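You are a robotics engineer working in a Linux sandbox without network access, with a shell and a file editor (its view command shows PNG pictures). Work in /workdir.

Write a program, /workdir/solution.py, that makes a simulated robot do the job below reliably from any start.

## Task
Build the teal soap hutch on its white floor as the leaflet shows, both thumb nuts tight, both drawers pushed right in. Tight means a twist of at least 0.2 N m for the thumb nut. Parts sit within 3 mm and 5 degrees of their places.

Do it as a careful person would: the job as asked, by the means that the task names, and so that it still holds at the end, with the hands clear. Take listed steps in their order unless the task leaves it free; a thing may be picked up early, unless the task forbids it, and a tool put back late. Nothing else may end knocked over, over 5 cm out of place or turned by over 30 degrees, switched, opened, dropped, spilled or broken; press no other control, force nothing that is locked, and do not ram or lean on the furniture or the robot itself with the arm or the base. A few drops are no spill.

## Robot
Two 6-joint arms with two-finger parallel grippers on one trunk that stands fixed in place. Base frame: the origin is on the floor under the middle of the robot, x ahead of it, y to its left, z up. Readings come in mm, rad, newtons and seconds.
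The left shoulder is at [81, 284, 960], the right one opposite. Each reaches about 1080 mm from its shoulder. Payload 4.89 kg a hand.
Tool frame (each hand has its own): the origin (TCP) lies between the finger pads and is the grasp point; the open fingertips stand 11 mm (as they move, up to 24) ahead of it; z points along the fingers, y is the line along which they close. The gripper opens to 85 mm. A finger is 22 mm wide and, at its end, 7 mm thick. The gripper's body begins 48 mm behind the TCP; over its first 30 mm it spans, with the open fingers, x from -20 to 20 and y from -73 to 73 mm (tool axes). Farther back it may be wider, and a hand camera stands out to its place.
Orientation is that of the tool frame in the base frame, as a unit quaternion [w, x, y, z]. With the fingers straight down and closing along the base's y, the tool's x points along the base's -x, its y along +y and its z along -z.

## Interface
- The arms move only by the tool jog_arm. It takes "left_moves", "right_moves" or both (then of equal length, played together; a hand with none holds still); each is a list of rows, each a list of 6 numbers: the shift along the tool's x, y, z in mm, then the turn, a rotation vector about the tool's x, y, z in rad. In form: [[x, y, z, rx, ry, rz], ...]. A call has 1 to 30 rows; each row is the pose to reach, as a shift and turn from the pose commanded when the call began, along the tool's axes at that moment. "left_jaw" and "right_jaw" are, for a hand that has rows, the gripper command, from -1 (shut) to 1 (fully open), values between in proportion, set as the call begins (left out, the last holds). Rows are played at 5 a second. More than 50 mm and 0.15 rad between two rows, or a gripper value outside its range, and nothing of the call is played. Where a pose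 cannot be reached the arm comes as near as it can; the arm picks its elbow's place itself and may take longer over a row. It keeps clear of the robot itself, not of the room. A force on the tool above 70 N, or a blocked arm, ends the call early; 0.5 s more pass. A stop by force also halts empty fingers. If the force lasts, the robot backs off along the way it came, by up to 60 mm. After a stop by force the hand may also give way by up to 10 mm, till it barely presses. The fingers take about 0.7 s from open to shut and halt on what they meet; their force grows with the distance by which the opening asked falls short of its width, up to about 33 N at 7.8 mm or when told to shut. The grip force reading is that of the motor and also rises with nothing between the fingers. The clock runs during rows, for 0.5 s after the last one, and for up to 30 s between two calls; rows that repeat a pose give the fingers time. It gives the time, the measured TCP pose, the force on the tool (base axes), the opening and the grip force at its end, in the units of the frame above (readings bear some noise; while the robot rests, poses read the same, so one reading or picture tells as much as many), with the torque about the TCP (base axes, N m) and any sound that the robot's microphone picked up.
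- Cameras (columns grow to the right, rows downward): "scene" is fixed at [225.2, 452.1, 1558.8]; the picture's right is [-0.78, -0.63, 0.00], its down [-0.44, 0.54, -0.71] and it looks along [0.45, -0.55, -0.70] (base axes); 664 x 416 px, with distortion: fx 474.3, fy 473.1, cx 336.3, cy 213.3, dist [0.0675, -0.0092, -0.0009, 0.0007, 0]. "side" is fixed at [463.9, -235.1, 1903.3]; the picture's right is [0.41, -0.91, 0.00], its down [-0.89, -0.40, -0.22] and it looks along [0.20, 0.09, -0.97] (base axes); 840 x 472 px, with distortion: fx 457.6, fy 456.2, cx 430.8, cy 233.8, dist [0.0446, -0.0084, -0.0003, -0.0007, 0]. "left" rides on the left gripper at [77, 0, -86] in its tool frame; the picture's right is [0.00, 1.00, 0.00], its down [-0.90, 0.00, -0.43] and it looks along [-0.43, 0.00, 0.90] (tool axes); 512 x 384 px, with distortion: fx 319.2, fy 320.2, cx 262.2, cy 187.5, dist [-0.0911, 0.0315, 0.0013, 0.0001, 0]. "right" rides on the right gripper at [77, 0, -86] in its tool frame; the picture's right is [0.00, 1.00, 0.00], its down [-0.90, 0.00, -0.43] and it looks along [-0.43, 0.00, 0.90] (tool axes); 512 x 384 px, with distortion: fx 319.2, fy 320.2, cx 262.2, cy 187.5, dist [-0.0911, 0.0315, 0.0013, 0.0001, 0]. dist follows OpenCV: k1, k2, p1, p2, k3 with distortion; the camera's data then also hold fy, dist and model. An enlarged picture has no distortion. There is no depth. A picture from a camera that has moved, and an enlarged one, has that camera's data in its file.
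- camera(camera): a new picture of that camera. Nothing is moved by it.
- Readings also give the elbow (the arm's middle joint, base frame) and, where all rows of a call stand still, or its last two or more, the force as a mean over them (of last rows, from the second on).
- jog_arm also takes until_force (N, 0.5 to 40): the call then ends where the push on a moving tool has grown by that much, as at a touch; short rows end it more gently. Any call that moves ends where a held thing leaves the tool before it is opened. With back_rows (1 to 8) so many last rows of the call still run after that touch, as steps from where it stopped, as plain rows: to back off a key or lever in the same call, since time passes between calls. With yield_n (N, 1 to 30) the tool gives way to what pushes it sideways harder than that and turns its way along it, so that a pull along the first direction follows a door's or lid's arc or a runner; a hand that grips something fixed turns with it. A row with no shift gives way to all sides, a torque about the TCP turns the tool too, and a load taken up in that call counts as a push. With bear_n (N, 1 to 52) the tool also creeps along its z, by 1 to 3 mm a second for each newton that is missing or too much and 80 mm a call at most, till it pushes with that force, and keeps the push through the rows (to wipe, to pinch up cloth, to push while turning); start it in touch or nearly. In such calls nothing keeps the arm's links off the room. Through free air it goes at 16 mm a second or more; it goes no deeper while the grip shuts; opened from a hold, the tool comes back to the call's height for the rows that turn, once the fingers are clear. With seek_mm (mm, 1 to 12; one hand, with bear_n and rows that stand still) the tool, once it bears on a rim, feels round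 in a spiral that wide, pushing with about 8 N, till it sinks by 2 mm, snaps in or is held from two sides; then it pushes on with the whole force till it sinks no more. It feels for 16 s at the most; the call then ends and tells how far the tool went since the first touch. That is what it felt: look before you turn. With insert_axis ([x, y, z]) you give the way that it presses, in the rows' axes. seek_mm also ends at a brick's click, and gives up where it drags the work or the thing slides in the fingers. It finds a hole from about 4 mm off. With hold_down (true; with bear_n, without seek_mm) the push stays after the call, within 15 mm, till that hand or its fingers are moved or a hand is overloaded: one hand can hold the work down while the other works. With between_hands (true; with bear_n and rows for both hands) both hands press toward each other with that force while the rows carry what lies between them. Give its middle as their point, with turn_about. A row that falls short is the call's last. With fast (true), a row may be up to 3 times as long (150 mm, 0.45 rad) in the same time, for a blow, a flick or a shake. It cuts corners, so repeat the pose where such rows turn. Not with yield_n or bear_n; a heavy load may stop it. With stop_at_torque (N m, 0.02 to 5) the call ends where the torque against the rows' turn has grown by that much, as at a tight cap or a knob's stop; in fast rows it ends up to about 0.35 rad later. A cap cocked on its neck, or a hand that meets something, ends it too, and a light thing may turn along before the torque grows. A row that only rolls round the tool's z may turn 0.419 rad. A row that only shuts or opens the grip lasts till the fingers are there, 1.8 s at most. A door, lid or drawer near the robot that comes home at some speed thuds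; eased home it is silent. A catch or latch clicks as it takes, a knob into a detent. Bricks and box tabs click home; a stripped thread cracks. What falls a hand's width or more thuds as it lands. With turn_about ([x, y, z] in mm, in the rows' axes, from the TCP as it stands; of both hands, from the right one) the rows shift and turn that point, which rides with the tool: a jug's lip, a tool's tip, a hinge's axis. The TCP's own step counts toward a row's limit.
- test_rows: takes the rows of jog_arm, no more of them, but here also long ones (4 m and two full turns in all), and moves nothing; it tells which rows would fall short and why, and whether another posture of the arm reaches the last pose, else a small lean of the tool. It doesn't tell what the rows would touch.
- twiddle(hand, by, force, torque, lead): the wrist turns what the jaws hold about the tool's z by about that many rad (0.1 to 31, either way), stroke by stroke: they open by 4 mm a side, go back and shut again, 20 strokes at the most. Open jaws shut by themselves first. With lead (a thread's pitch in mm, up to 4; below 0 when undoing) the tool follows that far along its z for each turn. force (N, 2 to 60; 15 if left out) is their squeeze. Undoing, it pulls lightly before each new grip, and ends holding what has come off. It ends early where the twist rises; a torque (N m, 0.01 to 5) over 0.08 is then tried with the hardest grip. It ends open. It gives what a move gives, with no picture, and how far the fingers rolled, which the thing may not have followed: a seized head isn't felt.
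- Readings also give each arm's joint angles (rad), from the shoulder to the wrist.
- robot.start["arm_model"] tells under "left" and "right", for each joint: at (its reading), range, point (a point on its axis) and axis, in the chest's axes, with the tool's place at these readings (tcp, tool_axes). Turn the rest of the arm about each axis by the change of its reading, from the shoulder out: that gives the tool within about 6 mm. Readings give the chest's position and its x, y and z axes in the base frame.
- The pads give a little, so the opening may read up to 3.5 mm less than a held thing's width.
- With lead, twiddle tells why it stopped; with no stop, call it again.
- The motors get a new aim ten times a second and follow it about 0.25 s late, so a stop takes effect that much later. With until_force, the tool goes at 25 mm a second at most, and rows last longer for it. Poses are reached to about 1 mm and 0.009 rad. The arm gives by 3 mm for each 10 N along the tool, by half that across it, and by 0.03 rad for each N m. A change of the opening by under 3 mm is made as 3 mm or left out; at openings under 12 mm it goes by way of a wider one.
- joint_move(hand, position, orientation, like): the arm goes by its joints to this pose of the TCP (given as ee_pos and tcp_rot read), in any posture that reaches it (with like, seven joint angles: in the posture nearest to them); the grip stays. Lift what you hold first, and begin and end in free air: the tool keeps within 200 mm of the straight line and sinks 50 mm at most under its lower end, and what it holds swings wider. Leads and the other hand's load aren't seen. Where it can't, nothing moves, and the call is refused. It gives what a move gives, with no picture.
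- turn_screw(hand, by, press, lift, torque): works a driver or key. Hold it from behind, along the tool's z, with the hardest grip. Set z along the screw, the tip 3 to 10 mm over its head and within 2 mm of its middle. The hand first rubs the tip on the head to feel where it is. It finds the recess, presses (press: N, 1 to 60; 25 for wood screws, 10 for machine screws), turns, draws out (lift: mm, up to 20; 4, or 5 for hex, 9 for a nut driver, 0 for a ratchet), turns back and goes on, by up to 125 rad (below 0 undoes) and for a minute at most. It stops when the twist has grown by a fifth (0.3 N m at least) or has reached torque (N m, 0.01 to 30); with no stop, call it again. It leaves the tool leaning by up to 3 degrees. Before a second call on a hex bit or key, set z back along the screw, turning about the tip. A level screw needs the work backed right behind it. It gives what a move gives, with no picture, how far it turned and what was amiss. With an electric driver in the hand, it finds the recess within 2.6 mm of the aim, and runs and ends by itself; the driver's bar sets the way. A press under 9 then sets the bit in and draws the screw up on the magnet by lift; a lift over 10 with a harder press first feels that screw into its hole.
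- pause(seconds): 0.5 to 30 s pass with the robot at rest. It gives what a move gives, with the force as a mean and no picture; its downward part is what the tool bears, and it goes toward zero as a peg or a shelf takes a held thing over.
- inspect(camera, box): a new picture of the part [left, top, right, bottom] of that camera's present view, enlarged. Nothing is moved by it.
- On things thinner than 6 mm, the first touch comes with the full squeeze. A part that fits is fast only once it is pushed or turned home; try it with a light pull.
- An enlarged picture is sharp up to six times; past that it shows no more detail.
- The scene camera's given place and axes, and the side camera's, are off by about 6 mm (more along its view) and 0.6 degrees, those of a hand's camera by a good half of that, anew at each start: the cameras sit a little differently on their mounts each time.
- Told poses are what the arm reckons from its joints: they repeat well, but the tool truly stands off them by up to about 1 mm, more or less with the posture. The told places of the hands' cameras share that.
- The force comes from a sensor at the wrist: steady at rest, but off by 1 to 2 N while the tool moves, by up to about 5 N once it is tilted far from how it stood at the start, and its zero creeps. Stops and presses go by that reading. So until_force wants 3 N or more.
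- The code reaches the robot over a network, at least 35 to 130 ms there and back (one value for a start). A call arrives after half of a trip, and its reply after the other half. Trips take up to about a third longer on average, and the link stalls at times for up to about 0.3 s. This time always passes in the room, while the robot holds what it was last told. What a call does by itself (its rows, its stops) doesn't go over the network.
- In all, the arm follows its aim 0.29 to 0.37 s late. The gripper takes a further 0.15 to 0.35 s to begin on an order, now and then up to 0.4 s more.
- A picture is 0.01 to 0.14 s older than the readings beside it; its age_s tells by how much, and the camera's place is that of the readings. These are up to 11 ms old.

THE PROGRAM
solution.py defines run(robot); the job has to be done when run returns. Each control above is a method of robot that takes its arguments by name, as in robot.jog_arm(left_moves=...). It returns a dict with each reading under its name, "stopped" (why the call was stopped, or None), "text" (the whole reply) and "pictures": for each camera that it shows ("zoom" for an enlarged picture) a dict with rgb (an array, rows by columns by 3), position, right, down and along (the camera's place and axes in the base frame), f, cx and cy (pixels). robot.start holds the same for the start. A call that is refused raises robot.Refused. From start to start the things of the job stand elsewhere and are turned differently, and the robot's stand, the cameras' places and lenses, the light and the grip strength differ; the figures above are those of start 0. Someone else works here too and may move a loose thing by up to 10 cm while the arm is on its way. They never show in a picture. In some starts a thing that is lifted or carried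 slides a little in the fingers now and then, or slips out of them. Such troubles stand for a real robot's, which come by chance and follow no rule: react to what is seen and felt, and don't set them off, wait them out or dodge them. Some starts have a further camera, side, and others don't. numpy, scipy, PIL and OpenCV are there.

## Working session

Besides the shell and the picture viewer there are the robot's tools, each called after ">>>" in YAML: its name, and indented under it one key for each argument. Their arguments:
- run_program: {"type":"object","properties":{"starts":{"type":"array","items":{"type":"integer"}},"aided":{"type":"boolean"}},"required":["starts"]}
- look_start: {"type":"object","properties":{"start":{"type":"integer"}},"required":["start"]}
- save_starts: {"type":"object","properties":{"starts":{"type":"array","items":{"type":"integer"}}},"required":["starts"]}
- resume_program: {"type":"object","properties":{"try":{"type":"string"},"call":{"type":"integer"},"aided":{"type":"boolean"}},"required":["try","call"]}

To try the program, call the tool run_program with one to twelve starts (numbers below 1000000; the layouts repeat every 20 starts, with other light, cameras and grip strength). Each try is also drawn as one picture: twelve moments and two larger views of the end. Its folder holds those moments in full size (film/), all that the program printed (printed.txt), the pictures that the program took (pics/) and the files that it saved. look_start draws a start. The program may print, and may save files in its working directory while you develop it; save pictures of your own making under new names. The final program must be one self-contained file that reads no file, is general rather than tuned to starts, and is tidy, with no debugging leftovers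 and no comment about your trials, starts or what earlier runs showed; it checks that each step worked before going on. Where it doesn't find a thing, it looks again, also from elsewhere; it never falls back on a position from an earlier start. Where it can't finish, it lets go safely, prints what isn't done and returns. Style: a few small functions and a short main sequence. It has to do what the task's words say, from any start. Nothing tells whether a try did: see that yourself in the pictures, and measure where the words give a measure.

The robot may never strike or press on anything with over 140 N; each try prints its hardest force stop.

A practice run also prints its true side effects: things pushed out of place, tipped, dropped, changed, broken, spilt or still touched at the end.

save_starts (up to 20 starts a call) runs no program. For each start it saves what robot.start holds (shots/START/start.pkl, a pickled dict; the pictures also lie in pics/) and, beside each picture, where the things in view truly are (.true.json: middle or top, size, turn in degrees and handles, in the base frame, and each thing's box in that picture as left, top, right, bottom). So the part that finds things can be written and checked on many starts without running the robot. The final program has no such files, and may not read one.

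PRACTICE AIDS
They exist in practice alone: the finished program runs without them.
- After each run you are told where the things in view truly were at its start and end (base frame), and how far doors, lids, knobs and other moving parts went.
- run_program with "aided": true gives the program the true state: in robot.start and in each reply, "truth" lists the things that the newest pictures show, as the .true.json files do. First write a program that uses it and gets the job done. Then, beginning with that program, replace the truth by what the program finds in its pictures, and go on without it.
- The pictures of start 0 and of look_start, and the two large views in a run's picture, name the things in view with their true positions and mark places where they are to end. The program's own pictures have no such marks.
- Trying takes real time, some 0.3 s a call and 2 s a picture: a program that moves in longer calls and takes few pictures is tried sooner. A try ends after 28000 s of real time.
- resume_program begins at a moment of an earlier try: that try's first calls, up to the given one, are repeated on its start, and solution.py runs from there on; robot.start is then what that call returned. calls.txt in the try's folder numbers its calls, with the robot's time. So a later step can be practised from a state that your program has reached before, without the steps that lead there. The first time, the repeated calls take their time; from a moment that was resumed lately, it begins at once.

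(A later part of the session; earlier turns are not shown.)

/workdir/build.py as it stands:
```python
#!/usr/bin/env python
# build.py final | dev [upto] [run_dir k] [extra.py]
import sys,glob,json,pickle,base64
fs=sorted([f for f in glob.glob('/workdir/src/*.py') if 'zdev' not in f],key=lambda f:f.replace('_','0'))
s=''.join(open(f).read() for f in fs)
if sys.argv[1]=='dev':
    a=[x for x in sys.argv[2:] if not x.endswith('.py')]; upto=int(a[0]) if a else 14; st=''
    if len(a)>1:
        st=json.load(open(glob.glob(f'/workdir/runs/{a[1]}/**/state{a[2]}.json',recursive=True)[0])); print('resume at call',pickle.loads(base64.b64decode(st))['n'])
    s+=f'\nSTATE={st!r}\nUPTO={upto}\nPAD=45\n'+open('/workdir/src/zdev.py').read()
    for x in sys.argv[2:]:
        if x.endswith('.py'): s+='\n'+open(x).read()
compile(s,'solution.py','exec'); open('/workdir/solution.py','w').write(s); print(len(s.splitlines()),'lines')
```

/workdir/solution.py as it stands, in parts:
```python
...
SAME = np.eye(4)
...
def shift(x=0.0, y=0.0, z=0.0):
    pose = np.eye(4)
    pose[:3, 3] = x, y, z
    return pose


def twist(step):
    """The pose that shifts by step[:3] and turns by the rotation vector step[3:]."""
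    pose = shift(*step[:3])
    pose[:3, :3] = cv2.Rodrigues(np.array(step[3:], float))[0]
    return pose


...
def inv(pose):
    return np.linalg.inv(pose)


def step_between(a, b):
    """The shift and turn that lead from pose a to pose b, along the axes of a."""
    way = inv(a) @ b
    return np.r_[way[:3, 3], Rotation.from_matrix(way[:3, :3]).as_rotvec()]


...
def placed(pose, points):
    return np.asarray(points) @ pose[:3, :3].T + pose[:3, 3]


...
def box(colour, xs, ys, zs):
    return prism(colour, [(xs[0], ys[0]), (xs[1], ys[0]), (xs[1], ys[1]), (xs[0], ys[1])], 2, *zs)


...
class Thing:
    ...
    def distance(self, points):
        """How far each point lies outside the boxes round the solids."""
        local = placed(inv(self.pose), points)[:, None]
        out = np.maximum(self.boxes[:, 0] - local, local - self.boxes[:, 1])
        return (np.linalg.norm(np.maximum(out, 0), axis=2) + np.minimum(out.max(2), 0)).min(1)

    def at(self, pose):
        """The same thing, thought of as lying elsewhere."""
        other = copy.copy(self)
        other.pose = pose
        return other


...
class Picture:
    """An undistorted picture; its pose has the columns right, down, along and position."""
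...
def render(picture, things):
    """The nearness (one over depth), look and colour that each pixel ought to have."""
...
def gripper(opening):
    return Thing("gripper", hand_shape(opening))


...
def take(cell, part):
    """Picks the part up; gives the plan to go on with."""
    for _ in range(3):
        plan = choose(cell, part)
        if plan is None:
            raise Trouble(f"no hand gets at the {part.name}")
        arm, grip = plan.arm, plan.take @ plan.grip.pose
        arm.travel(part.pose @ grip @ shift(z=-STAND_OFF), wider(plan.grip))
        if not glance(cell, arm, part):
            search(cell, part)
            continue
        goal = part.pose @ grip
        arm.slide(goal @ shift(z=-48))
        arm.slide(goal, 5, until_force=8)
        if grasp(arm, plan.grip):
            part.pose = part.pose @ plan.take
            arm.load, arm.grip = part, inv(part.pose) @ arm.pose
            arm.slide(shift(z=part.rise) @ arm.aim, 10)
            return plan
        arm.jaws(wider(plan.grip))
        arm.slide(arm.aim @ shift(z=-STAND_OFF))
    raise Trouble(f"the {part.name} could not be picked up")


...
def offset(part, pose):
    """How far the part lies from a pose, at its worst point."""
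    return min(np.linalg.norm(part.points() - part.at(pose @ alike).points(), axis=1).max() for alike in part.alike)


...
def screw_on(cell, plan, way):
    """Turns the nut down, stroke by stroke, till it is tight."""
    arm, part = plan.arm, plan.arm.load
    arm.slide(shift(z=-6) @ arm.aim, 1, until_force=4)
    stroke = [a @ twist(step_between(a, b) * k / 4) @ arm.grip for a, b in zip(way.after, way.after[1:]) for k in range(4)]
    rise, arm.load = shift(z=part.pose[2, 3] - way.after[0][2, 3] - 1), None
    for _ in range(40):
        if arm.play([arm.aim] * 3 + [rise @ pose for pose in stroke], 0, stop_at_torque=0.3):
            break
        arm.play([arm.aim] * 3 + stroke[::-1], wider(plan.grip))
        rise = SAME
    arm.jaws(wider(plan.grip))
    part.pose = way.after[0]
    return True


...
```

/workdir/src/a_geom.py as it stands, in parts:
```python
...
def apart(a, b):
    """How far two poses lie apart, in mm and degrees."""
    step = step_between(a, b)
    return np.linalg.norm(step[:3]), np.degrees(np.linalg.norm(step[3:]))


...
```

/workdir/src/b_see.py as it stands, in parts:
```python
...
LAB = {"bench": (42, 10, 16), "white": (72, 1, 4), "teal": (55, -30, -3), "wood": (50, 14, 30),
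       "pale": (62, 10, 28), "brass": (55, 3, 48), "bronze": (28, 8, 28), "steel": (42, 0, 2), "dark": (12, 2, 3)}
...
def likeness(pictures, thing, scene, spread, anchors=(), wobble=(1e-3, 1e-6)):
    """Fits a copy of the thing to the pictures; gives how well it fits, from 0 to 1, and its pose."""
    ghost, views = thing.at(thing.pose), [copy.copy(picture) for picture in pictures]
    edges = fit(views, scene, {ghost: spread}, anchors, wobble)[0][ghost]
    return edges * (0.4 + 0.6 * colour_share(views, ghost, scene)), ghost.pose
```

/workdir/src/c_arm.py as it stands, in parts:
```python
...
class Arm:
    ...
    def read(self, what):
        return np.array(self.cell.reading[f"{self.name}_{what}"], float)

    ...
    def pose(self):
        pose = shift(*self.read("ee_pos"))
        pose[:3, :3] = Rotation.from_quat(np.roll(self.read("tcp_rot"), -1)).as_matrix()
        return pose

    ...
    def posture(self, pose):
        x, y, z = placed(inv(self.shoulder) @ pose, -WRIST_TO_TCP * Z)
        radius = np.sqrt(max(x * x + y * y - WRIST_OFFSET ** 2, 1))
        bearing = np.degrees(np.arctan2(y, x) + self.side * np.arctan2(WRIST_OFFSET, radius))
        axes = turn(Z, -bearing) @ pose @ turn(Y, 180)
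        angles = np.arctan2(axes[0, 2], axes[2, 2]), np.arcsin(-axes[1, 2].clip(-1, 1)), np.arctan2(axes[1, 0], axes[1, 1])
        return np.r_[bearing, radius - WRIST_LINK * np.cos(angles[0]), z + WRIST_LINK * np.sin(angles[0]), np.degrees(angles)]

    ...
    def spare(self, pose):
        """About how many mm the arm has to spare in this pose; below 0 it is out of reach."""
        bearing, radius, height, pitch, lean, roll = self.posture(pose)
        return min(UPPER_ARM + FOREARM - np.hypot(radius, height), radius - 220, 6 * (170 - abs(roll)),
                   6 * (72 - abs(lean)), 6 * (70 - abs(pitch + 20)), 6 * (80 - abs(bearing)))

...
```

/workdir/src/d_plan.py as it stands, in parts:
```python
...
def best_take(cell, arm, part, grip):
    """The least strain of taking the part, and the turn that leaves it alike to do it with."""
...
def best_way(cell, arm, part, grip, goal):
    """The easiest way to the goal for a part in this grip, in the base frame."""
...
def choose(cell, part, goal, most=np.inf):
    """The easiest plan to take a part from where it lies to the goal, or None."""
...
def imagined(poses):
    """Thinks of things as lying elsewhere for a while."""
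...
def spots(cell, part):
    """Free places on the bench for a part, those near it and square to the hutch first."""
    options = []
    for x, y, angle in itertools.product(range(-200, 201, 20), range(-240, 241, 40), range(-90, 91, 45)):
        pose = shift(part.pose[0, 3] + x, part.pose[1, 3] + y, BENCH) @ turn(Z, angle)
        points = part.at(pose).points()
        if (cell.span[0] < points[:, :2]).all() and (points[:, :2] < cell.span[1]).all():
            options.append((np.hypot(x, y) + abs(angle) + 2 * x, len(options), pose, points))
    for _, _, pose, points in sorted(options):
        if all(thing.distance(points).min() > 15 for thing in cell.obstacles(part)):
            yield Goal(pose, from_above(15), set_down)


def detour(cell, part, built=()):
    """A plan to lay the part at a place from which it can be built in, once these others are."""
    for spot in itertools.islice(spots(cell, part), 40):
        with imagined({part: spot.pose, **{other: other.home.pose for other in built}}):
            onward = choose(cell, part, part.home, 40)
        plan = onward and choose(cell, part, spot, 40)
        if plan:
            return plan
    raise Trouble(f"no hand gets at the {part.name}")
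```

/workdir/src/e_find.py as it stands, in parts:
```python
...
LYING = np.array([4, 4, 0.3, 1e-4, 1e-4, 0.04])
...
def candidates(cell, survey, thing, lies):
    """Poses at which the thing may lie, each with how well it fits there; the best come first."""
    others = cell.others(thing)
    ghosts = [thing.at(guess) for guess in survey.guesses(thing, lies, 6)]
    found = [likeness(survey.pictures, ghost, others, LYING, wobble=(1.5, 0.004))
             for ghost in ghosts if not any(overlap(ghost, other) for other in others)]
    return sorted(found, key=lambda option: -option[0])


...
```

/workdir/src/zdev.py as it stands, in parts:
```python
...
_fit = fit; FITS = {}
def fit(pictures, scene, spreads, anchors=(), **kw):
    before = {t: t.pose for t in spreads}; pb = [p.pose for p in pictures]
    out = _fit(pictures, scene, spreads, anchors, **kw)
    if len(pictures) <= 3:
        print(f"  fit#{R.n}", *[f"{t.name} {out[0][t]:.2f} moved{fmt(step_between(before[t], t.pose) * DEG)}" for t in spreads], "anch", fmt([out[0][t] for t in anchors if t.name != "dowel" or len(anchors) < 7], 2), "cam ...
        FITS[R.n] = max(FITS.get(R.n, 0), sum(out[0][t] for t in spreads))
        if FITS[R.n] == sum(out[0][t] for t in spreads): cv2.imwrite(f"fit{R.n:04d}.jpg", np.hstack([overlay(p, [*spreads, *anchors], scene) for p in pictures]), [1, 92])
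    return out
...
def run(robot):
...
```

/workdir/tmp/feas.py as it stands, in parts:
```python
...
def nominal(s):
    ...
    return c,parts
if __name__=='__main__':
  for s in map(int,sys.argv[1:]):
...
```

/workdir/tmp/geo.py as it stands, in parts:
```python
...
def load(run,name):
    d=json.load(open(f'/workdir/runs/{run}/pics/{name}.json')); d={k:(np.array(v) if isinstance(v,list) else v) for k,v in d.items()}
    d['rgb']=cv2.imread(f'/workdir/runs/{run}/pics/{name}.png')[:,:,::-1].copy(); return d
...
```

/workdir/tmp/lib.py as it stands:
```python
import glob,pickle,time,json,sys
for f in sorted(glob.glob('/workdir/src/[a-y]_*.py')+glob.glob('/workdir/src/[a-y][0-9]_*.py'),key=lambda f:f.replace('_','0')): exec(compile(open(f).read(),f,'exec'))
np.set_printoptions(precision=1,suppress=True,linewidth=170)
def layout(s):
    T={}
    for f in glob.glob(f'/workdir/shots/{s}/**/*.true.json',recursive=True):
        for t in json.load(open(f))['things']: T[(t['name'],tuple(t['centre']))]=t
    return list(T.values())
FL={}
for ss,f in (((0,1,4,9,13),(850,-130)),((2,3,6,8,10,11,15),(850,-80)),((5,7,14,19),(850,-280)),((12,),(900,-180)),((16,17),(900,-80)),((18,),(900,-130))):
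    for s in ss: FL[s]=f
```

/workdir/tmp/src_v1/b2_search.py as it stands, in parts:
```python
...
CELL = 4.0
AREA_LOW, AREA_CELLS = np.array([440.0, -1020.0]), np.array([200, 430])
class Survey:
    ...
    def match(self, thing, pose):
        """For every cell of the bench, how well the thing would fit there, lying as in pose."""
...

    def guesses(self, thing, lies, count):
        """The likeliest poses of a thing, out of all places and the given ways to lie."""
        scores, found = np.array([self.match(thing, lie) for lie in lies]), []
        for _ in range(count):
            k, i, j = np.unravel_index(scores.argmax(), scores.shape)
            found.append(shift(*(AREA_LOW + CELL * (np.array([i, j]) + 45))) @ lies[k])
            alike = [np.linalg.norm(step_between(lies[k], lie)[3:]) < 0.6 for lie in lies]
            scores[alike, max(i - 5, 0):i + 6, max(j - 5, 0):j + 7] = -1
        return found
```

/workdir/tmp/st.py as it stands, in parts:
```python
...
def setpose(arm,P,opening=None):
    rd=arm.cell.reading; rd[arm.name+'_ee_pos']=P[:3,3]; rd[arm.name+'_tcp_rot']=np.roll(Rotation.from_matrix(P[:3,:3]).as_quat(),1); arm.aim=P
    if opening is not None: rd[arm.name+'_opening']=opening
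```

```bash
cd /workdir; python - <<'EOF'
def sub(f, a, b, n=1):
    s=open(f).read(); assert s.count(a)>=1, (f,a); open(f,'w').write(s.replace(a,b) if n==0 else s.replace(a,b,n))
sub('src/d_plan.py','''    for x, y, angle in itertools.product(range(-200, 201, 20), range(-240, 241, 40), range(-90, 91, 45)):''','''    for x, y, angle in itertools.product(range(-200, 201, 10), range(-300, 301, 20), range(-90, 91, 45)):''')
sub('src/d_plan.py','''np.hypot(x, y) + abs(angle) + 2 * x,''','''np.hypot(x + 35, y) + abs(angle),''')
sub('src/d_plan.py','''min() > 15 for thing''','''min() > 7 for thing''')
EOF
cd tmp; (ONLY="roof,shelf,drawer" python feas.py 6 7 9 16 4 8 10 11 13 > f1.txt 2>&1 &  ONLY="roof,shelf,drawer" python feas.py 12 14 18 17 1 3 15 19 > f2.txt 2>&1; wait); cat f1.txt f2.txt | grep -v "drawer: r c1\.\|shelf: r c1\."
```

```text
Traceback (most recent call last):
  File "/workdir/tmp/feas.py", line 34, in <module>
    if not ONLY or 'roof' in ONLY: make_room(c,parts)
                                   ~~~~~~~~~^^^^^^^^^
  File "/workdir/src/f_build.py", line 232, in make_room
    move(cell, detour(cell, parts[k], parts[:k]), parts[k])
               ~~~~~~^^^^^^^^^^^^^^^^^^^^^^^^^^^
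  File "/workdir/src/d_plan.py", line 88, in detour
    raise Trouble(f"no hand gets at the {part.name}")
lib.Trouble: no hand gets at the roof
12 (900, -180)
   DETOUR roof: r c1.4 [33.  0. 19.] t0 l0 sp155/173 roll 83/82 by [-20.   0.] yaw 0 4s
   roof: r c14.9 [  0.  -30.    3.5] t30 l4 sp245/20 roll -86/-87 2s
14 (850, -280)
   DETOUR roof: r c0.9 [33.  0. 19.] t0 l0 sp233/270 roll 87/88 by [-40.   0.] yaw 0 4s
   roof: r c3.6 [0.  0.  3.5] t20 l0 sp272/48 roll -84/-84 2s
18 (900, -130)
   DETOUR shelf: r c29.5 [30.  0. 13.] t0 l0 sp39/5 roll 9/-169 by [-40.   0.] yaw 0 0s
   roof: r c15.2 [  0.  -90.    3.5] t40 l4 sp192/26 roll -94/-82 2s
17 (900, -80)
   roof: r c19.2 [  0.  -90.    3.5] t30 l4 sp252/16 roll -92/-90 2s
1 (850, -130)
   roof: r c4.8 [0.  0.  3.5] t30 l0 sp252/41 roll -91/-93 2s
3 (850, -80)
   roof: r c5.9 [  0.  -30.    3.5] t30 l0 sp255/37 roll -102/-94 2s
15 (850, -80)
   roof: r c5.9 [  0.  -30.    3.5] t30 l0 sp252/37 roll -91/-94 2s
19 (850, -280)
   roof: r c3.8 [0.  0.  3.5] t20 l0 sp271/48 roll -76/-84 1s
```

```bash
cd /workdir; sed -i 's/range(-300, 301, 20), range(-90, 91, 45)/range(-300, 301, 10), range(-90, 91, 45)/' src/d_plan.py; cd tmp; (ONLY="roof,shelf,drawer" python feas.py 6 7 9 16 > f1.txt 2>&1 &  ONLY="roof,shelf,drawer" python feas.py 4 8 10 11 13 18 > f2.txt 2>&1; wait); cat f1.txt f2.txt | grep -v "drawer: r c1\.\|shelf: r c1\."
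```

```text
6 (850, -80)
   DETOUR roof: r c1.1 [33.  0. 19.] t0 l0 sp172/211 roll 75/75 by [-40. -10.] yaw 0 4s
   roof: r c5.9 [  0.  -30.    3.5] t30 l0 sp252/37 roll -93/-94 2s
7 (850, -280)
   roof: r c3.7 [0.  0.  3.5] t20 l0 sp264/49 roll 83/-84 2s
9 (850, -130)
   DETOUR roof: r c0.8 [33.  0. 19.] t0 l0 sp198/234 roll 79/77 by [-40.   0.] yaw 0 4s
   roof: r c4.8 [0.  0.  3.5] t30 l0 sp252/41 roll -93/-93 2s
16 (900, -80)
   roof: r c15.6 [  0.  -90.    3.5] t40 l4 sp192/24 roll -90/-87 2s
4 (850, -130)
   roof: r c4.8 [0.  0.  3.5] t30 l0 sp254/41 roll -100/-93 2s
8 (850, -80)
   roof: r c6.7 [  0.  -30.    3.5] t30 l0 sp253/37 roll -97/-94 2s
10 (850, -80)
   roof: r c5.8 [  0.  -30.    3.5] t30 l0 sp254/37 roll -98/-94 2s
11 (850, -80)
   roof: r c5.8 [  0.  -30.    3.5] t30 l0 sp253/37 roll -97/-94 2s
13 (850, -130)
   roof: r c4.8 [0.  0.  3.5] t30 l0 sp252/41 roll -92/-93 2s
18 (900, -130)
   DETOUR shelf: r c29.5 [30.  0. 13.] t0 l0 sp39/5 roll 9/-169 by [-40.   0.] yaw 0 1s
   roof: r c15.2 [  0.  -90.    3.5] t40 l4 sp192/26 roll -94/-82 2s
```

```bash
cd /workdir; python - <<'EOF'
def sub(f, a, b, n=1):
    s=open(f).read(); assert s.count(a)>=1, (f,a); open(f,'w').write(s.replace(a,b) if n==0 else s.replace(a,b,n))
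sub('src/d_plan.py','''np.hypot(x + 35, y) + abs(angle),''','''np.hypot(x + 35, y) + (abs(angle) + apart(part.pose, pose)[1]) / 2,''')
sub('src/d_plan.py','''choose(cell, part, spot, 40)''','''choose(cell, part, spot, 12)''')
EOF
cd tmp; ONLY="shelf" python feas.py 18; cd ..; python build.py dev
```

```text
18 (900, -130)
   shelf: NONE
1381 lines
```

```bash
cd /workdir/tmp; cat > t1.py <<'EOF'
from feas import *
c,parts=nominal(18); p=parts[7]; print(p.pose[:2,3],np.degrees(np.arctan2(p.pose[1,0],p.pose[0,0])),c.span,[q.pose[:2,3] for q in parts[10:]])
for q in parts[:7]: q.pose=q.home.pose
for k,spot in enumerate(itertools.islice(spots(c,p),200)):
    if k%12: continue
    with imagined({p: spot.pose}): on=choose(c,p,p.home)
    pl=choose(c,p,spot)
    print(k,spot.pose[:2,3]-p.pose[:2,3],round(np.degrees(np.arctan2(spot.pose[1,0],spot.pose[0,0]))),on and round(on.cost,1),pl and round(pl.cost,1))
for a in c.arms:
  for g in p.grips:
    t=best_take(c,a,p,g)[0]; w=best_way(c,a,p,g,p.home).cost
    if a.name=='right' and g.point[0] in (0,30): print(a.name,g.point,round(np.degrees(np.arcsin(g.pose[0,2]))),round(g.pose[1,1]),round(t,1),round(w,1),a.posture(p.pose@g.pose)[5].round(),a.posture(p.home.pose@g.pose)[5].round(), round(a.spare(p.pose@g.pose)),round(a.spare(p.home.pose@g.pose)))
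EOF
python t1.py
```

```text
[ 975. -457.] 178.0 (array([ 645.1, -674.1]), array([1056.4,  305. ])) [array([738.,  50.]), array([751., 131.]), array([ 766.5, -384.3]), array([ 768.1, -566. ])]
0 [-40.   0.] 0 1.3 29.5
12 [-30.  20.] 0 1.3 None
24 [  0. -10.] 0 1.4 None
36 [-20. -50.] 0 1.4 25.1
48 [  0. -70.] 0 1.5 None
right [ 0.  0. 13.] -30 1 inf inf -171.0 -8.0 -7 -102
right [ 0.  0. 13.] -20 1 inf inf -171.0 -9.0 -6 -57
right [ 0.  0. 13.] -10 1 inf inf -171.0 -10.0 -6 -12
right [ 0.  0. 13.] 0 1 inf 3.0 -171.0 -10.0 -8 33
right [ 0.  0. 13.] 10 1 inf 0.1 -172.0 -11.0 -37 76
right [ 0.  0. 13.] 20 1 inf 0.0 -172.0 -11.0 -85 115
right [ 0.  0. 13.] 30 1 inf 0.0 -173.0 -11.0 -132 149
right [ 0.  0. 13.] 30 -1 inf inf 7.0 169.0 -132 4
right [ 0.  0. 13.] 20 -1 inf 24.0 8.0 169.0 -85 5
right [ 0.  0. 13.] 10 -1 inf 25.3 8.0 169.0 -37 5
right [ 0.  0. 13.] 0 -1 inf inf 9.0 170.0 9 3
right [ 0.  0. 13.] -10 -1 1.7 inf 9.0 170.0 53 -12
right [ 0.  0. 13.] -20 -1 1.2 inf 9.0 171.0 92 -57
right [ 0.  0. 13.] -30 -1 1.1 inf 9.0 172.0 125 -102
right [30.  0. 13.] -30 1 inf inf -171.0 -8.0 -5 -130
right [30.  0. 13.] -20 1 inf inf -171.0 -9.0 -4 -85
right [30.  0. 13.] -10 1 inf inf -171.0 -10.0 -4 -40
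right [30.  0. 13.] 0 1 inf inf -171.0 -10.0 -6 5
right [30.  0. 13.] 10 1 inf 0.9 -172.0 -10.0 -9 48
right [30.  0. 13.] 20 1 inf 0.0 -172.0 -11.0 -54 87
right [30.  0. 13.] 30 1 inf 0.0 -173.0 -10.0 -102 121
right [30.  0. 13.] 30 -1 inf inf 7.0 170.0 -102 1
right [30.  0. 13.] 20 -1 inf inf 8.0 169.0 -54 3
right [30.  0. 13.] 10 -1 inf inf 8.0 170.0 -7 3
right [30.  0. 13.] 0 -1 3.2 inf 9.0 170.0 39 1
right [30.  0. 13.] -10 -1 1.2 inf 9.0 170.0 83 -40
right [30.  0. 13.] -20 -1 1.2 inf 9.0 171.0 122 -85
right [30.  0. 13.] -30 -1 1.1 inf 9.0 172.0 155 -130
```

```bash
cd /workdir; python -c "
import pickle
r=pickle.load(open('shots/0/start.pkl','rb'))
m=r['arm_model']['right']
for j in (m['joints'] if isinstance(m,dict) and 'joints' in m else m): print(j)
"
```

```text
at
range
point
axis
slides
tcp
tool_axes
```

```bash
cd /workdir; python -c "
import pickle
r=pickle.load(open('shots/0/start.pkl','rb'))
for h in ('left','right'):
  m=r['arm_model'][h]
  for k in m: print(h,k,m[k])
"
```

```text
left at [-0.15324, 0.38537, 0.0, 1.47271, 1.85808, 1.57045, -0.15307]
left range [[-2.96706, 2.96706], [-1.65806, 1.95477], [0.0, 0.0], [0.03491, 2.86234], [-1.15192, 4.76475], [-2.96706, 2.96706], [-3.05433, 3.05433]]
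left point [[60.0, 420.0, 0.0], [81.1, 283.6, 0.0], [81.1, 283.6, 0.0], [219.0, 437.5, 393.8], [590.5, 494.9, 282.8], [609.9, 369.4, 282.8], [708.7, 384.6, 182.8]]
left axis [[0.0, 0.0, -1.0], [-0.1527, 0.9883, 0.0], [0.0, 0.0, 0.0], [-0.1527, 0.9883, 0.0], [0.1527, -0.9883, 0.0], [0.9883, 0.1527, 0.0], [-0.0001, 0.0004, 1.0]]
left slides [False, False, False, False, False, False, False]
left tcp [708.7, 384.5, 40.7]
left tool_axes [[-1.0, -0.0003, -0.0001], [-0.0003, 1.0, -0.0004], [0.0001, -0.0004, -1.0]]
right at [0.03526, 0.04468, 0.0, 1.68459, 1.72875, 1.5708, 0.03595]
right range [[-2.96706, 2.96706], [-1.65806, 1.95477], [0.0, 0.0], [0.03491, 2.86234], [-1.15192, 4.76475], [-2.96706, 2.96706], [-3.05433, 3.05433]]
right point [[60.0, -420.0, 0.0], [55.1, -282.1, 0.0], [55.1, -282.1, 0.0], [78.7, -412.3, 424.6], [465.6, -398.7, 362.7], [461.1, -271.8, 362.7], [561.0, -268.2, 262.7]]
right axis [[0.0, 0.0, 1.0], [-0.0353, 0.9994, 0.0], [0.0, 0.0, 0.0], [-0.0353, 0.9994, 0.0], [0.0353, -0.9994, 0.0], [-0.9994, -0.0353, 0.0004], [-0.0004, 0.0, -1.0]]
right slides [False, False, False, False, False, False, False]
right tcp [560.9, -268.2, 120.7]
right tool_axes [[-1.0, 0.0006, 0.0004], [0.0006, 1.0, 0.0], [-0.0004, 0.0, -1.0]]
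```

```bash
cd /workdir; sed -i 's/6 \* (170 - abs(roll))/6 * (173.5 - abs(roll))/' src/c_arm.py; sed -i 's/range(-300, 301, 10), range(-90, 91, 45)):/range(-300, 301, 10), (0, 15, -15, 45, -45, 90, -90)):/' src/d_plan.py; cd tmp; ONLY="shelf" python feas.py 18 2; ONLY=roof python feas.py 6; cd ..; python build.py dev
```

```text
18 (900, -130)
   shelf: r c18.4 [15.  0. 13.] t0 l0 sp24/18 roll 9/170 0s
2 (850, -80)
   shelf: r c2.2 [ 0.  0. 13.] t0 l0 sp77/48 roll 11/166 0s
6 (850, -80)
   DETOUR roof: r c1.1 [33.  0. 19.] t0 l0 sp172/211 roll 75/75 by [-40. -10.] yaw 0 5s
   roof: r c5.9 [  0.  -30.    3.5] t30 l0 sp252/37 roll -93/-94 2s
1381 lines
```

>>> run_program:
  starts: [20,25,32,38]

```text
start 20: the program ran to its end; ended at 10 s after 8 calls; force stops 0; side effects: none; picture: runs/020_start20/film.png
truly, at the start (base frame, mm): hutch dowel middle [650.0, 279.0, 762.0], turned -90.0 degrees; hutch dowel middle [650.0, 243.0, 762.0], turned -90.0 degrees; hutch dowel middle [650.0, 207.0, 762.0], turned -90.0 degrees; hutch dowel middle [650.0, 171.0, 762.0], turned -90.0 degrees; left cheek middle [830.0, 216.0, 840.0], turned -90.0 degrees; right cheek middle [830.0, 154.0, 840.0], turned -90.0 degrees; back panel middle [835.0, 285.0, 826.0], turned 0.0 degrees; divided shelf middle [920.0, -451.0, 761.0], turned -101.0 degrees; token drawer middle [712.0, -386.0, 765.0], turned -87.0 degrees; token drawer middle [730.0, -624.0, 765.0], turned -2.0 degrees; gallery rod middle [845.0, 85.0, 769.0], turned 0.0 degrees; hutch roof middle [669.0, -140.0, 761.0], turned -91.0 degrees; thumb nut middle [684.0, 69.0, 748.0], turned -171.0 degrees; thumb nut middle [703.0, 151.0, 748.0], turned 168.0 degrees; hutch floor middle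 [850.0, -130.0, 755.0], turned -90.0 degrees
truly, at the end (base frame, mm): hutch dowel middle [650.0, 279.0, 762.0], turned -90.0 degrees; hutch dowel middle [650.0, 243.0, 762.0], turned -90.0 degrees; hutch dowel middle [650.0, 207.0, 762.0], turned -90.0 degrees; hutch dowel middle [650.0, 171.0, 762.0], turned -90.0 degrees; left cheek middle [830.0, 216.0, 840.0], turned -90.0 degrees; right cheek middle [830.0, 154.0, 840.0], turned -90.0 degrees; back panel middle [835.0, 285.0, 826.0], turned 0.0 degrees; divided shelf middle [920.0, -451.0, 761.0], turned -101.0 degrees; token drawer middle [712.0, -386.0, 765.0], turned -87.0 degrees; token drawer middle [730.0, -624.0, 765.0], turned -2.0 degrees; gallery rod middle [845.0, 85.0, 769.0], turned 0.0 degrees; hutch roof middle [669.0, -140.0, 761.0], turned -91.0 degrees; thumb nut middle [684.0, 69.0, 748.0], turned -171.0 degrees; thumb nut middle [703.0, 151.0, 748.0], turned 168.0 degrees
                                                                                                                                                                                                                                                                                                                                                                                                                                                                                                                                                                                                                                                                                                                                                                                                                                                                                                                                                                                                                                                                                                                                                                                                                                                                                                                                                                                                                                                                                   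                                                                                                                                                                                                                                                                                                                                                                                                                                                                                                                                                                                                                                                                                                                                                                                                                          
FAILED #8   File "solution.py", line 543, in likeness
    edges = fit(views, scene, {ghost: spread}, anchors, wobble)[0][ghost]
            ~~~^^^^^^^^^^^^^^^^^^^^^^^^^^^^^^^^^^^^^^^^^^^^^^^^
TypeError: fit() takes from 3 to 4 positional arguments but 5 were given
 |  real 15s

start 25: the program ran to its end; ended at 11 s after 8 calls; force stops 0; side effects: none; picture: runs/020_start25/film.png
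truly, at the start (base frame, mm): hutch dowel middle [650.0, 129.0, 762.0], turned -90.0 degrees; hutch dowel middle [650.0, 93.0, 762.0], turned -90.0 degrees; hutch dowel middle [650.0, 57.0, 762.0], turned -90.0 degrees; hutch dowel middle [650.0, 21.0, 762.0], turned -90.0 degrees; left cheek middle [830.0, 66.0, 840.0], turned -90.0 degrees; right cheek middle [830.0, 4.0, 840.0], turned -90.0 degrees; back panel middle [835.0, 135.0, 826.0], turned 0.0 degrees; divided shelf middle [905.0, -605.0, 761.0], turned -90.0 degrees; token drawer middle [699.0, -548.0, 765.0], turned -91.0 degrees; token drawer middle [711.0, -755.0, 765.0], turned -33.0 degrees; gallery rod middle [845.0, -65.0, 769.0], turned 0.0 degrees; hutch roof middle [696.0, -259.0, 761.0], turned -91.0 degrees; thumb nut middle [632.0, -55.0, 748.0], turned 66.0 degrees; thumb nut middle [696.0, -11.0, 748.0], turned 9.0 degrees
truly, at the end (base frame, mm): hutch dowel middle [650.0, 129.0, 762.0], turned -90.0 degrees; hutch dowel middle [650.0, 93.0, 762.0], turned -90.0 degrees; hutch dowel middle [650.0, 57.0, 762.0], turned -90.0 degrees; hutch dowel middle [650.0, 21.0, 762.0], turned -90.0 degrees; left cheek middle [830.0, 66.0, 840.0], turned -90.0 degrees; right cheek middle [830.0, 4.0, 840.0], turned -90.0 degrees; back panel middle [835.0, 135.0, 826.0], turned 0.0 degrees; divided shelf middle [905.0, -605.0, 761.0], turned -90.0 degrees; token drawer middle [699.0, -548.0, 765.0], turned -91.0 degrees; token drawer middle [711.0, -755.0, 765.0], turned -33.0 degrees; gallery rod middle [845.0, -65.0, 769.0], turned 0.0 degrees; hutch roof middle [696.0, -259.0, 761.0], turned -91.0 degrees; thumb nut middle [632.0, -55.0, 748.0], turned 66.0 degrees; thumb nut middle [696.0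, -11.0, 748.0], turned 9.0 degrees
                                                                                                                                                                                                                                                                                                                                                                                                                                                                                                                                                                                                                                                                                                                                                                                                                                                                                                                                                                                                                                                                                                                                                                                                                                                                                                                                                                                                                                                                                                                                                                                                                                                                                                                                                                                                                                                                                                                                                                                                                                                                                                                                                                                                                                                                                                             
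FAILED #8   File "solution.py", line 543, in likeness
    edges = fit(views, scene, {ghost: spread}, anchors, wobble)[0][ghost]
            ~~~^^^^^^^^^^^^^^^^^^^^^^^^^^^^^^^^^^^^^^^^^^^^^^^^
TypeError: fit() takes from 3 to 4 positional arguments but 5 were given
 |  real 17s

start 32: the program ran to its end; ended at 10 s after 8 calls; force stops 0; side effects: none; picture: runs/020_start32/film.png
truly, at the start (base frame, mm): hutch dowel middle [700.0, 229.0, 762.0], turned -90.0 degrees; hutch dowel middle [700.0, 193.0, 762.0], turned -90.0 degrees; hutch dowel middle [700.0, 157.0, 762.0], turned -90.0 degrees; hutch dowel middle [700.0, 121.0, 762.0], turned -90.0 degrees; left cheek middle [880.0, 166.0, 840.0], turned -90.0 degrees; right cheek middle [880.0, 104.0, 840.0], turned -90.0 degrees; back panel middle [885.0, 235.0, 826.0], turned 0.0 degrees; divided shelf middle [949.0, -494.0, 761.0], turned -89.0 degrees; token drawer middle [751.0, -414.0, 765.0], turned -95.0 degrees; token drawer middle [749.0, -607.0, 765.0], turned -83.0 degrees; gallery rod middle [895.0, 35.0, 769.0], turned 0.0 degrees; hutch roof middle [759.0, -180.0, 761.0], turned -89.0 degrees; thumb nut middle [679.0, -72.0, 748.0], turned -81.0 degrees; thumb nut middle [756.0, 114.0, 748.0], turned 13.0 degrees; hutch floor middle [900.0, -180.0, 755.0], turned -90.0 degrees
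truly, at the end (base frame, mm): hutch dowel middle [700.0, 229.0, 762.0], turned -90.0 degrees; hutch dowel middle [700.0, 193.0, 762.0], turned -90.0 degrees; hutch dowel middle [700.0, 157.0, 762.0], turned -90.0 degrees; hutch dowel middle [700.0, 121.0, 762.0], turned -90.0 degrees; left cheek middle [880.0, 166.0, 840.0], turned -90.0 degrees; right cheek middle [880.0, 104.0, 840.0], turned -90.0 degrees; back panel middle [885.0, 235.0, 826.0], turned 0.0 degrees; divided shelf middle [949.0, -494.0, 761.0], turned -89.0 degrees; token drawer middle [751.0, -414.0, 765.0], turned -95.0 degrees; token drawer middle [749.0, -607.0, 765.0], turned -83.0 degrees; gallery rod middle [895.0, 35.0, 769.0], turned 0.0 degrees; hutch roof middle [759.0, -180.0, 761.0], turned -89.0 degrees; thumb nut middle [679.0, -72.0, 748.0], turned -81.0 degrees; thumb nut middle [756.0, 114.0, 748.0], turned 13.0 degrees
                                                                                                                                                                                                                                                                                                                                                                                                                                                                                                                                                                                                                                                                                                                                                                                                                                                                                                                                                                                                                                                                                                                                                                                                                                                                                                                                                                                                                                                                                                                                  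                                                                                                                                                                                                                                                                                                                                                                                                                                                                                                                                                                                                                                                                                                                                                                           
FAILED #8   File "solution.py", line 543, in likeness
    edges = fit(views, scene, {ghost: spread}, anchors, wobble)[0][ghost]
            ~~~^^^^^^^^^^^^^^^^^^^^^^^^^^^^^^^^^^^^^^^^^^^^^^^^
TypeError: fit() takes from 3 to 4 positional arguments but 5 were given
 |  real 16s

start 38: the program ran to its end; ended at 10 s after 8 calls; force stops 0; side effects: none; picture: runs/020_start38/film.png
truly, at the start (base frame, mm): hutch dowel middle [700.0, 279.0, 762.0], turned -90.0 degrees; hutch dowel middle [700.0, 243.0, 762.0], turned -90.0 degrees; hutch dowel middle [700.0, 207.0, 762.0], turned -90.0 degrees; hutch dowel middle [700.0, 171.0, 762.0], turned -90.0 degrees; left cheek middle [880.0, 216.0, 840.0], turned -90.0 degrees; right cheek middle [880.0, 154.0, 840.0], turned -90.0 degrees; back panel middle [885.0, 285.0, 826.0], turned 0.0 degrees; divided shelf middle [975.0, -457.0, 761.0], turned 88.0 degrees; token drawer middle [758.0, -385.0, 765.0], turned -85.0 degrees; token drawer middle [771.0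, -574.0, 765.0], turned 20.0 degrees; gallery rod middle [895.0, 85.0, 769.0], turned 0.0 degrees; hutch roof middle [728.0, -143.0, 761.0], turned -102.0 degrees; thumb nut middle [738.0, 50.0, 748.0], turned 155.0 degrees; thumb nut middle [751.0, 131.0, 748.0], turned 67.0 degrees
truly, at the end (base frame, mm): hutch dowel middle [700.0, 279.0, 762.0], turned -90.0 degrees; hutch dowel middle [700.0, 243.0, 762.0], turned -90.0 degrees; hutch dowel middle [700.0, 207.0, 762.0], turned -90.0 degrees; hutch dowel middle [700.0, 171.0, 762.0], turned -90.0 degrees; left cheek middle [880.0, 216.0, 840.0], turned -90.0 degrees; right cheek middle [880.0, 154.0, 840.0], turned -90.0 degrees; back panel middle [885.0, 285.0, 826.0], turned 0.0 degrees; divided shelf middle [975.0, -457.0, 761.0], turned 88.0 degrees; token drawer middle [758.0, -385.0, 765.0], turned -85.0 degrees; token drawer middle [771.0, -574.0, 765.0], turned 20.0 degrees; gallery rod middle [895.0, 85.0, 769.0], turned 0.0 degrees; hutch roof middle [728.0, -143.0, 761.0], turned -102.0 degrees; thumb nut middle [738.0, 50.0, 748.0], turned 155.0 degrees; thumb nut middle [751.0, 131.0, 748.0], turned 67.0 degrees
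                                                                                                                                                                                                                                                                                                                                                                                                                                                                                                                                                                                                                                                                                                                                                                                                                                                                                                                                                                                                                                                                                                                                                                                                                                                                                                                                                                                                                                                                                                                                                                                                                                                                                                                                                                                                                                                                                                                                                                                                                                                                                                                                                                                                                                                                                                             
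FAILED #8   File "solution.py", line 543, in likeness
    edges = fit(views, scene, {ghost: spread}, anchors, wobble)[0][ghost]
            ~~~^^^^^^^^^^^^^^^^^^^^^^^^^^^^^^^^^^^^^^^^^^^^^^^^
TypeError: fit() takes from 3 to 4 positional arguments but 5 were given
 |  real 15s
```

```bash
cd /workdir; python - <<'EOF'
def sub(f, a, b, n=1):
    s=open(f).read(); assert s.count(a)>=1, (f,a); open(f,'w').write(s.replace(a,b) if n==0 else s.replace(a,b,n))
sub('src/zdev.py','def fit(pictures, scene, spreads, anchors=(), **kw):','def fit(pictures, scene, spreads, anchors=(), *a, **kw):')
sub('src/zdev.py','_fit(pictures, scene, spreads, anchors, **kw)','_fit(pictures, scene, spreads, anchors, *a, **kw)')
EOF
cat > tmp/mock.py <<'EOF'
"""mock.py LAYOUT [drop=part:mode,...] : runs solution.py on a kinematic stand-in (no physics) to catch code errors"""
import sys,os,importlib.util
sys.path.insert(0,'/workdir/tmp')
from feas import *
class Mock:
    class Refused(Exception): pass
    def __init__(s,layout,hooks=None):
        s.c,s.parts=nominal(layout); s.start=dict(s.c.reading); s.t=0; s.hooks=hooks or (lambda m,e,*a:None)
        s.pose={a.name:a.pose for a in s.c.arms}; s.open={a.name:85.0 for a in s.c.arms}; s.held={}; s.turns={}
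    def reply(s,stopped=None):
        r=dict(t=s.t,stopped=stopped,text=stopped or '')
        for h,P in s.pose.items():
            r.update({h+'_ee_pos':P[:3,3].tolist(),h+'_tcp_rot':np.roll(Rotation.from_matrix(P[:3,:3]).as_quat(),1).tolist(),h+'_opening':s.open[h],h+'_gripper_force':0,h+'_ft_force':[0,0,0],h+'_ft_torque':[0,0,0]})
        return r
    def pause(s,seconds): return s.reply()
    def jog_arm(s,**o):
        h='left' if 'left_moves' in o else 'right'; rows=o[h+'_moves']; assert 1<=len(rows)<=30; s.t+=len(rows)/5+.5; P0=s.pose[h]; stopped=None
        prev=SAME
        for r in rows:
            d=step_between(prev,twist(r)); prev=twist(r)
            if np.linalg.norm(d[:3])>50 or np.linalg.norm(d[3:])>.15: raise s.Refused(f'row too long {d}')
        if h+'_jaw' in o:
            want=(o[h+'_jaw']+1)*42.5
            if want<1 and h not in s.held:
                s.open[h]=0
                for p in s.parts:
                    g=np.array([(x,y,z) for x in (-9,0,9) for y in np.arange(-42,42.1,.25) for z in (5,12,19)]); ins=p.distance(placed(P0,g))<0
                    if ins.any() and abs(g[ins,1]).min()<2:
                        ys=np.unique(g[ins,1]); run=np.split(ys,np.flatnonzero(np.diff(ys)>.3)+1); run=min(run,key=lambda r:abs(r).min())
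                        w={'dowel':8,'thumb nut':27,'rod':9.5}.get(p.name,np.ptp(run)); s.open[h]=w-1; s.held[h]=(p,inv(P0)@p.pose); s.hooks(s,'grasp',h,p)
            elif want>=1:
                s.open[h]=want
                if h in s.held:
                    p,_=s.held.pop(h); d=apart(p.pose,p.home.pose)[0]
                    homes=[q.home.pose for q in s.parts if q.name==p.name]; home=min(homes,key=lambda H:apart(p.pose,H)[0]); d=apart(p.pose,home)[0]
                    if d<12 or (p.name=='back panel' and p.pose[2,3]>900) or (p.name=='drawer' and d<70 and 0): p.pose=home
        if 'stop_at_torque' in o and h in s.held:
            p=s.held[h][0]; s.turns[p]=s.turns.get(p,0)+1
            if s.turns[p]>3: rows=rows[:8]; stopped='stopped in row 8: the torque grew'
        for r in rows:
            s.pose[h]=P0@twist(r)
            if h in s.held:
                s.held[h][0].pose=s.pose[h]@s.held[h][1]
                if s.hooks(s,'carry',h,s.held[h][0]): s.held.pop(h); s.open[h]=0; stopped='the held thing left the tool'; break
            else:
                for p in s.parts:
                    if p.name=='drawer' and 'until_force' in o and abs(p.pose[2,3]-758)<3 and apart(p.pose,p.home.pose)[0]<70:
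                        tip=placed(s.pose[h],[0,0,24]); 
                        if abs(tip[1]-p.pose[1,3])<10 and tip[2]<800 and tip[0]>p.pose[0,3]-80: p.pose=shift(min(tip[0]+80,p.home.pose[0,3]),*p.home.pose[1:3,3])
        s.hooks(s,'moved',h)
        return s.reply(stopped)
    def inspect(s,camera,box):
        a=[a for a in s.c.arms if a.name==camera][0]; k=min(512/(box[2]-box[0]),384/(box[3]-box[1])); P=s.pose[camera]@a.camera
        w,h=int((box[2]-box[0])*k),int((box[3]-box[1])*k)
        d=dict(f=a.lens.f*k,cx=(a.lens.centre[0]-box[0]+.5)*k-.5,cy=(a.lens.centre[1]-box[1]+.5)*k-.5,position=P[:3,3],right=P[:3,0],down=P[:3,1],along=P[:3,2],rgb=np.zeros((h,w,3)))
        p=Picture(dict(d,f=2*d['f'],cx=2*d['cx']+.5,cy=2*d['cy']+.5,rgb=np.zeros((2*h,2*w,3))),SAME); p.hands=[gripper(round(s.open[n])).at(s.pose[n]) for n in s.pose]
        _,look,col=render(p,s.c.things); col=col*(0.88+0.24*((look%997)/997))[...,None].astype(np.float32)
        d['rgb']=(cv2.resize(cv2.cvtColor(col,cv2.COLOR_Lab2RGB),(w,h),interpolation=cv2.INTER_AREA)*255).clip(0,255).astype(np.uint8)
        return dict(pictures=dict(zoom=d))
def go(layout,hooks=None):
    os.makedirs(f'/workdir/tmp/mk{layout}',exist_ok=True); os.chdir(f'/workdir/tmp/mk{layout}')
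    spec=importlib.util.spec_from_file_location('sol','/workdir/solution.py'); m=importlib.util.module_from_spec(spec); spec.loader.exec_module(m)
    r=Mock(layout,hooks); m.run(r); print('TRUE',[round(min(offset(p,q.home.pose) for q in r.parts if q.name==p.name),1) for p in r.parts])
if __name__=='__main__': go(int(sys.argv[1]))
EOF
python build.py dev; cd tmp; export OMP_NUM_THREADS=1; time (python mock.py 5 > m5.txt 2>&1 & python mock.py 18 > m18.txt 2>&1; wait); tail -n 4 m5.txt m18.txt | sed 's/  */ /g' | cut -c1-600
```

```text
1381 lines
==> m5.txt <==
 raise Trouble(f"the {thing.name} was not found")
sol.Trouble: the back panel was not found
 | real 17s
TRUE [np.float64(220.4), np.float64(248.7), np.float64(278.7), np.float64(310.0), np.float64(415.2), np.float64(215.8), np.float64(552.2), np.float64(339.9), np.float64(395.7), np.float64(275.0), np.float64(334.8), np.float64(305.8), np.float64(245.9), np.float64(514.8)]

==> m18.txt <==
 raise Trouble(f"the {thing.name} was not found")
sol.Trouble: the dowel was not found
 | rec dowel#28 real 47s
TRUE [np.float64(220.4), np.float64(248.7), np.float64(278.7), np.float64(310.0), np.float64(415.2), np.float64(215.8), np.float64(552.2), np.float64(631.8), np.float64(395.7), np.float64(311.5), np.float64(283.8), np.float64(299.4), np.float64(236.3), np.float64(530.0)]
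real	0m47.888s
user	1m5.161s
sys	0m0.590s
```

```bash
cd /workdir/tmp; grep -v "^ *$" m5.txt | cut -c1-170 | head -30; grep -v "^ *$" m18.txt | cut -c1-170 | grep -v "#" | head -40; grep "fit#" m18.txt | cut -c1-150
```

```text
  #1 t2 l n9 [-58.4 248.6 -113.0 0.0 -12.0 0.0] {'left_jaw': 1.0} -> [613.0 330.0 1160.0] F[0.0 0.0 0.0] T[0.00 0.00 0.00] o85.0 g0  
  #2 t4 r n5 [-25.7 52.8 -125.5 0.1 -12.1 -0.1] {'right_jaw': 1.0} -> [613.0 -260.0 1160.0] F[0.0 0.0 0.0] T[0.00 0.00 0.00] o85.0 g0  
  #5 t6 r n10 [0.0 -300.0 0.0 0.0 0.0 0.0] {'right_jaw': 1.0} -> [613.0 -560.0 1160.0] F[0.0 0.0 0.0] T[0.00 0.00 0.00] o85.0 g0  
  #6 t9 l n11 [-0.0 -300.0 0.0 0.0 0.0 0.0] {'left_jaw': 1.0} -> [613.0 30.0 1160.0] F[0.0 0.0 0.0] T[0.00 0.00 0.00] o85.0 g0  
 cands floor: 0.93@[848 -280 740]0 0.62@[848 -280 740]180 0.49@[848 -301 740]-0
  fit#8 floor 0.89 moved[-0.1 -0.0 0.0 0.0 -0.0 0.0] anch [] cams [1.62 0.13] [1.70 0.12]
  fit#8 floor 0.95 moved[-0.0 0.0 0.0 0.0 -0.0 -0.1] anch [] cams [0.71 0.11] [0.68 0.12]
 cands roof: 0.91@[695 -259 740]-1 0.62@[695 -280 740]-1 0.62@[696 -238 740]-1
 cands shelf: 0.83@[903 -603 740]0 0.45@[903 -628 740]0 0.43@[903 -576 740]0
 cands drawer: 0.90@[715 -747 740]57 0.69@[707 -547 740]-1 0.39@[707 -548 740]179
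 cands drawer: 0.69@[707 -547 740]-1 0.39@[707 -548 740]179 0.36@[708 -528 740]-1
 cands back panel:
FAILED #8   File "/workdir/solution.py", line 954, in find
    raise Trouble(f"the {thing.name} was not found")
sol.Trouble: the back panel was not found
 |  real 17s
TRUE [np.float64(220.4), np.float64(248.7), np.float64(278.7), np.float64(310.0), np.float64(415.2), np.float64(215.8), np.float64(552.2), np.float64(339.9), np.float64(3
 cands floor: 0.95@[898 -130 740]-0 0.64@[897 -129 740]180 0.50@[898 -110 740]-0
 cands roof: 0.97@[727 -143 740]-12 0.58@[731 -121 740]-12 0.57@[722 -162 740]-12
 cands shelf: 0.79@[972 -456 740]178 0.50@[972 -479 740]178 0.47@[971 -456 740]-2
 cands drawer: 0.93@[766 -564 740]110 0.80@[765 -384 740]5 0.58@[767 -564 740]-70
 cands drawer: 0.80@[765 -384 740]5 0.49@[765 -384 740]-175 0.30@[763 -354 740]5
 cands back panel: 0.74@[884 284 745]90 0.72@[875 284 745]90 0.58@[906 283 745]90
 cands left cheek: 0.79@[877 219 745]0 0.76@[883 218 745]1 0.53@[878 149 745]0
 cands right cheek: 0.88@[878 149 745]-0
 cands rod: 0.88@[894 84 769]90 0.68@[914 84 769]90 0.60@[866 84 769]90
 cands thumb nut: 0.97@[737 49 740]-0 0.97@[749 130 740]-0 0.19@[690 292 740]-0
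 cands thumb nut: 0.97@[749 130 740]-0 0.19@[690 292 740]-0 0.17@[690 154 740]-0
 cands dowel strip: 0.51@[699 224 740]-0 0.42@[699 190 740]0 0.41@[699 256 740]0
floor [899.7 -129.8 740.1 0.0 -0.0 -0.1] mounts [-0.2 -1.1 1.3 -0.0 -0.0 0.0] [0.5 -0.2 1.0 0.0 -0.0 0.0]
== -1 room
 plan roof: right cost 15.1 pt [0 -60 4] tilt 30 lean 4 1.8s
== 0 dowel from call 26
 plan dowel: right cost 2.4 pt [0 0 17] tilt 10 lean 0 1.5s
     like 0.13
the dowel is not where it was
 cands dowel: 0.28@[787 -150 745]-0
    raise Trouble(f"the {thing.name} was not found")
sol.Trouble: the dowel was not found
TRUE [np.float64(220.4), np.float64(248.7), np.float64(278.7), np.float64(310.0), np.float64(415.2), np.float64(215.8), np.float64(552.2), np.float64(631.8), np.float64(3
  fit#8 floor 0.95 moved[-0.1 0.1 0.0 -0.0 -0.0 -0.0] anch [] cams [1.45 0.14] [1.48 0.13]
  fit#8 floor 0.95 moved[-0.1 -0.0 0.0 0.0 -0.0 0.0] anch [] cams [0.42 0.15] [0.40 0.16]
  fit#28 dowel 0.13 moved[0.3 -0.1 0.0 0.0 0.0 -0.0] anch [] cams [0.00 0.00]
```

```bash
cd /workdir; python - <<'EOF'
def sub(f, a, b, n=1):
    s=open(f).read(); assert s.count(a)>=1, (f,a); open(f,'w').write(s.replace(a,b) if n==0 else s.replace(a,b,n))
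sub('src/b2_search.py','''    def guesses(self, thing, lies, count):''','''    def guesses(self, thing, lies):''')
sub('src/b2_search.py','''        scores, found = np.array([self.match(thing, lie) for lie in lies]), []
        for _ in range(count):''','''        scores = np.array([self.match(thing, lie) for lie in lies])
        for _ in range(60):''')
sub('src/b2_search.py','''            found.append(shift(*(AREA_LOW + CELL * (np.array([i, j]) + 45))) @ lies[k])''','''            yield shift(*(AREA_LOW + CELL * (np.array([i, j]) + 45))) @ lies[k]''')
sub('src/b2_search.py','''        return found
''','')
sub('src/e_find.py','''    ghosts = [thing.at(guess) for guess in survey.guesses(thing, lies, 6)]
    found = [likeness(survey.pictures, ghost, others, LYING, wobble=(1.5, 0.004))
             for ghost in ghosts if not any(overlap(ghost, other) for other in others)]
''','''    ghosts = (ghost for ghost in map(thing.at, survey.guesses(thing, lies)) if not any(overlap(ghost, other) for other in others))
    found = [likeness(survey.pictures, ghost, others, LYING, wobble=(1.5, 0.004)) for ghost in itertools.islice(ghosts, 5)]
''')
sub('tmp/mock.py','(0.88+0.24*((look%997)/997))','(0.75+0.5*((look%997)/997))')
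sub('tmp/mock.py',"s.hooks=hooks or","[setattr(p,'faces',[(a,b,'pale',d) for a,b,_,d in p.faces]) for p in s.parts[:4]]; LAB['pale']=(75,10,28); s.hooks=hooks or")
sub('tmp/mock.py',"[round(min(offset(p,q.home.pose) for q in r.parts if q.name==p.name),1)","[round(float(min(offset(p,q.home.pose) for q in r.parts if q.name==p.name)),1)")
EOF
python build.py dev; cd tmp; export OMP_NUM_THREADS=1 PYTHONHASHSEED=1; time (python mock.py 5 > m5.txt 2>&1 & python mock.py 18 > m18.txt 2>&1; wait); tail -n 4 m5.txt m18.txt | sed 's/  */ /g' | cut -c1-600
```

```text
1379 lines
==> m5.txt <==
 ~~~~~~~~~~~~~~~^^^^^^^^^^^^^^^^^^^^^^^^^^^^^^^^^^^^^^^
ValueError: all the input array dimensions except for the concatenation axis must match exactly, but along dimension 0, the array at index 0 has size 339 and the array at index 1 has size 384
 | real 53s
TRUE [220.4, 248.7, 278.7, 310.0, 415.2, 215.8, 552.2, 339.9, 395.7, 293.2, 334.8, 305.8, 245.9, 514.8]

==> m18.txt <==
 ~~~~~~~~~~~~~~~^^^^^^^^^^^^^^^^^^^^^^^^^^^^^^^^^^^^^^^
ValueError: all the input array dimensions except for the concatenation axis must match exactly, but along dimension 0, the array at index 0 has size 384 and the array at index 1 has size 383
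 | real 52s
TRUE [19.4, 248.7, 278.7, 310.0, 415.2, 215.8, 552.2, 631.8, 395.7, 311.5, 283.8, 299.4, 236.3, 530.0]
real	0m53.127s
user	1m43.740s
sys	0m0.611s
```

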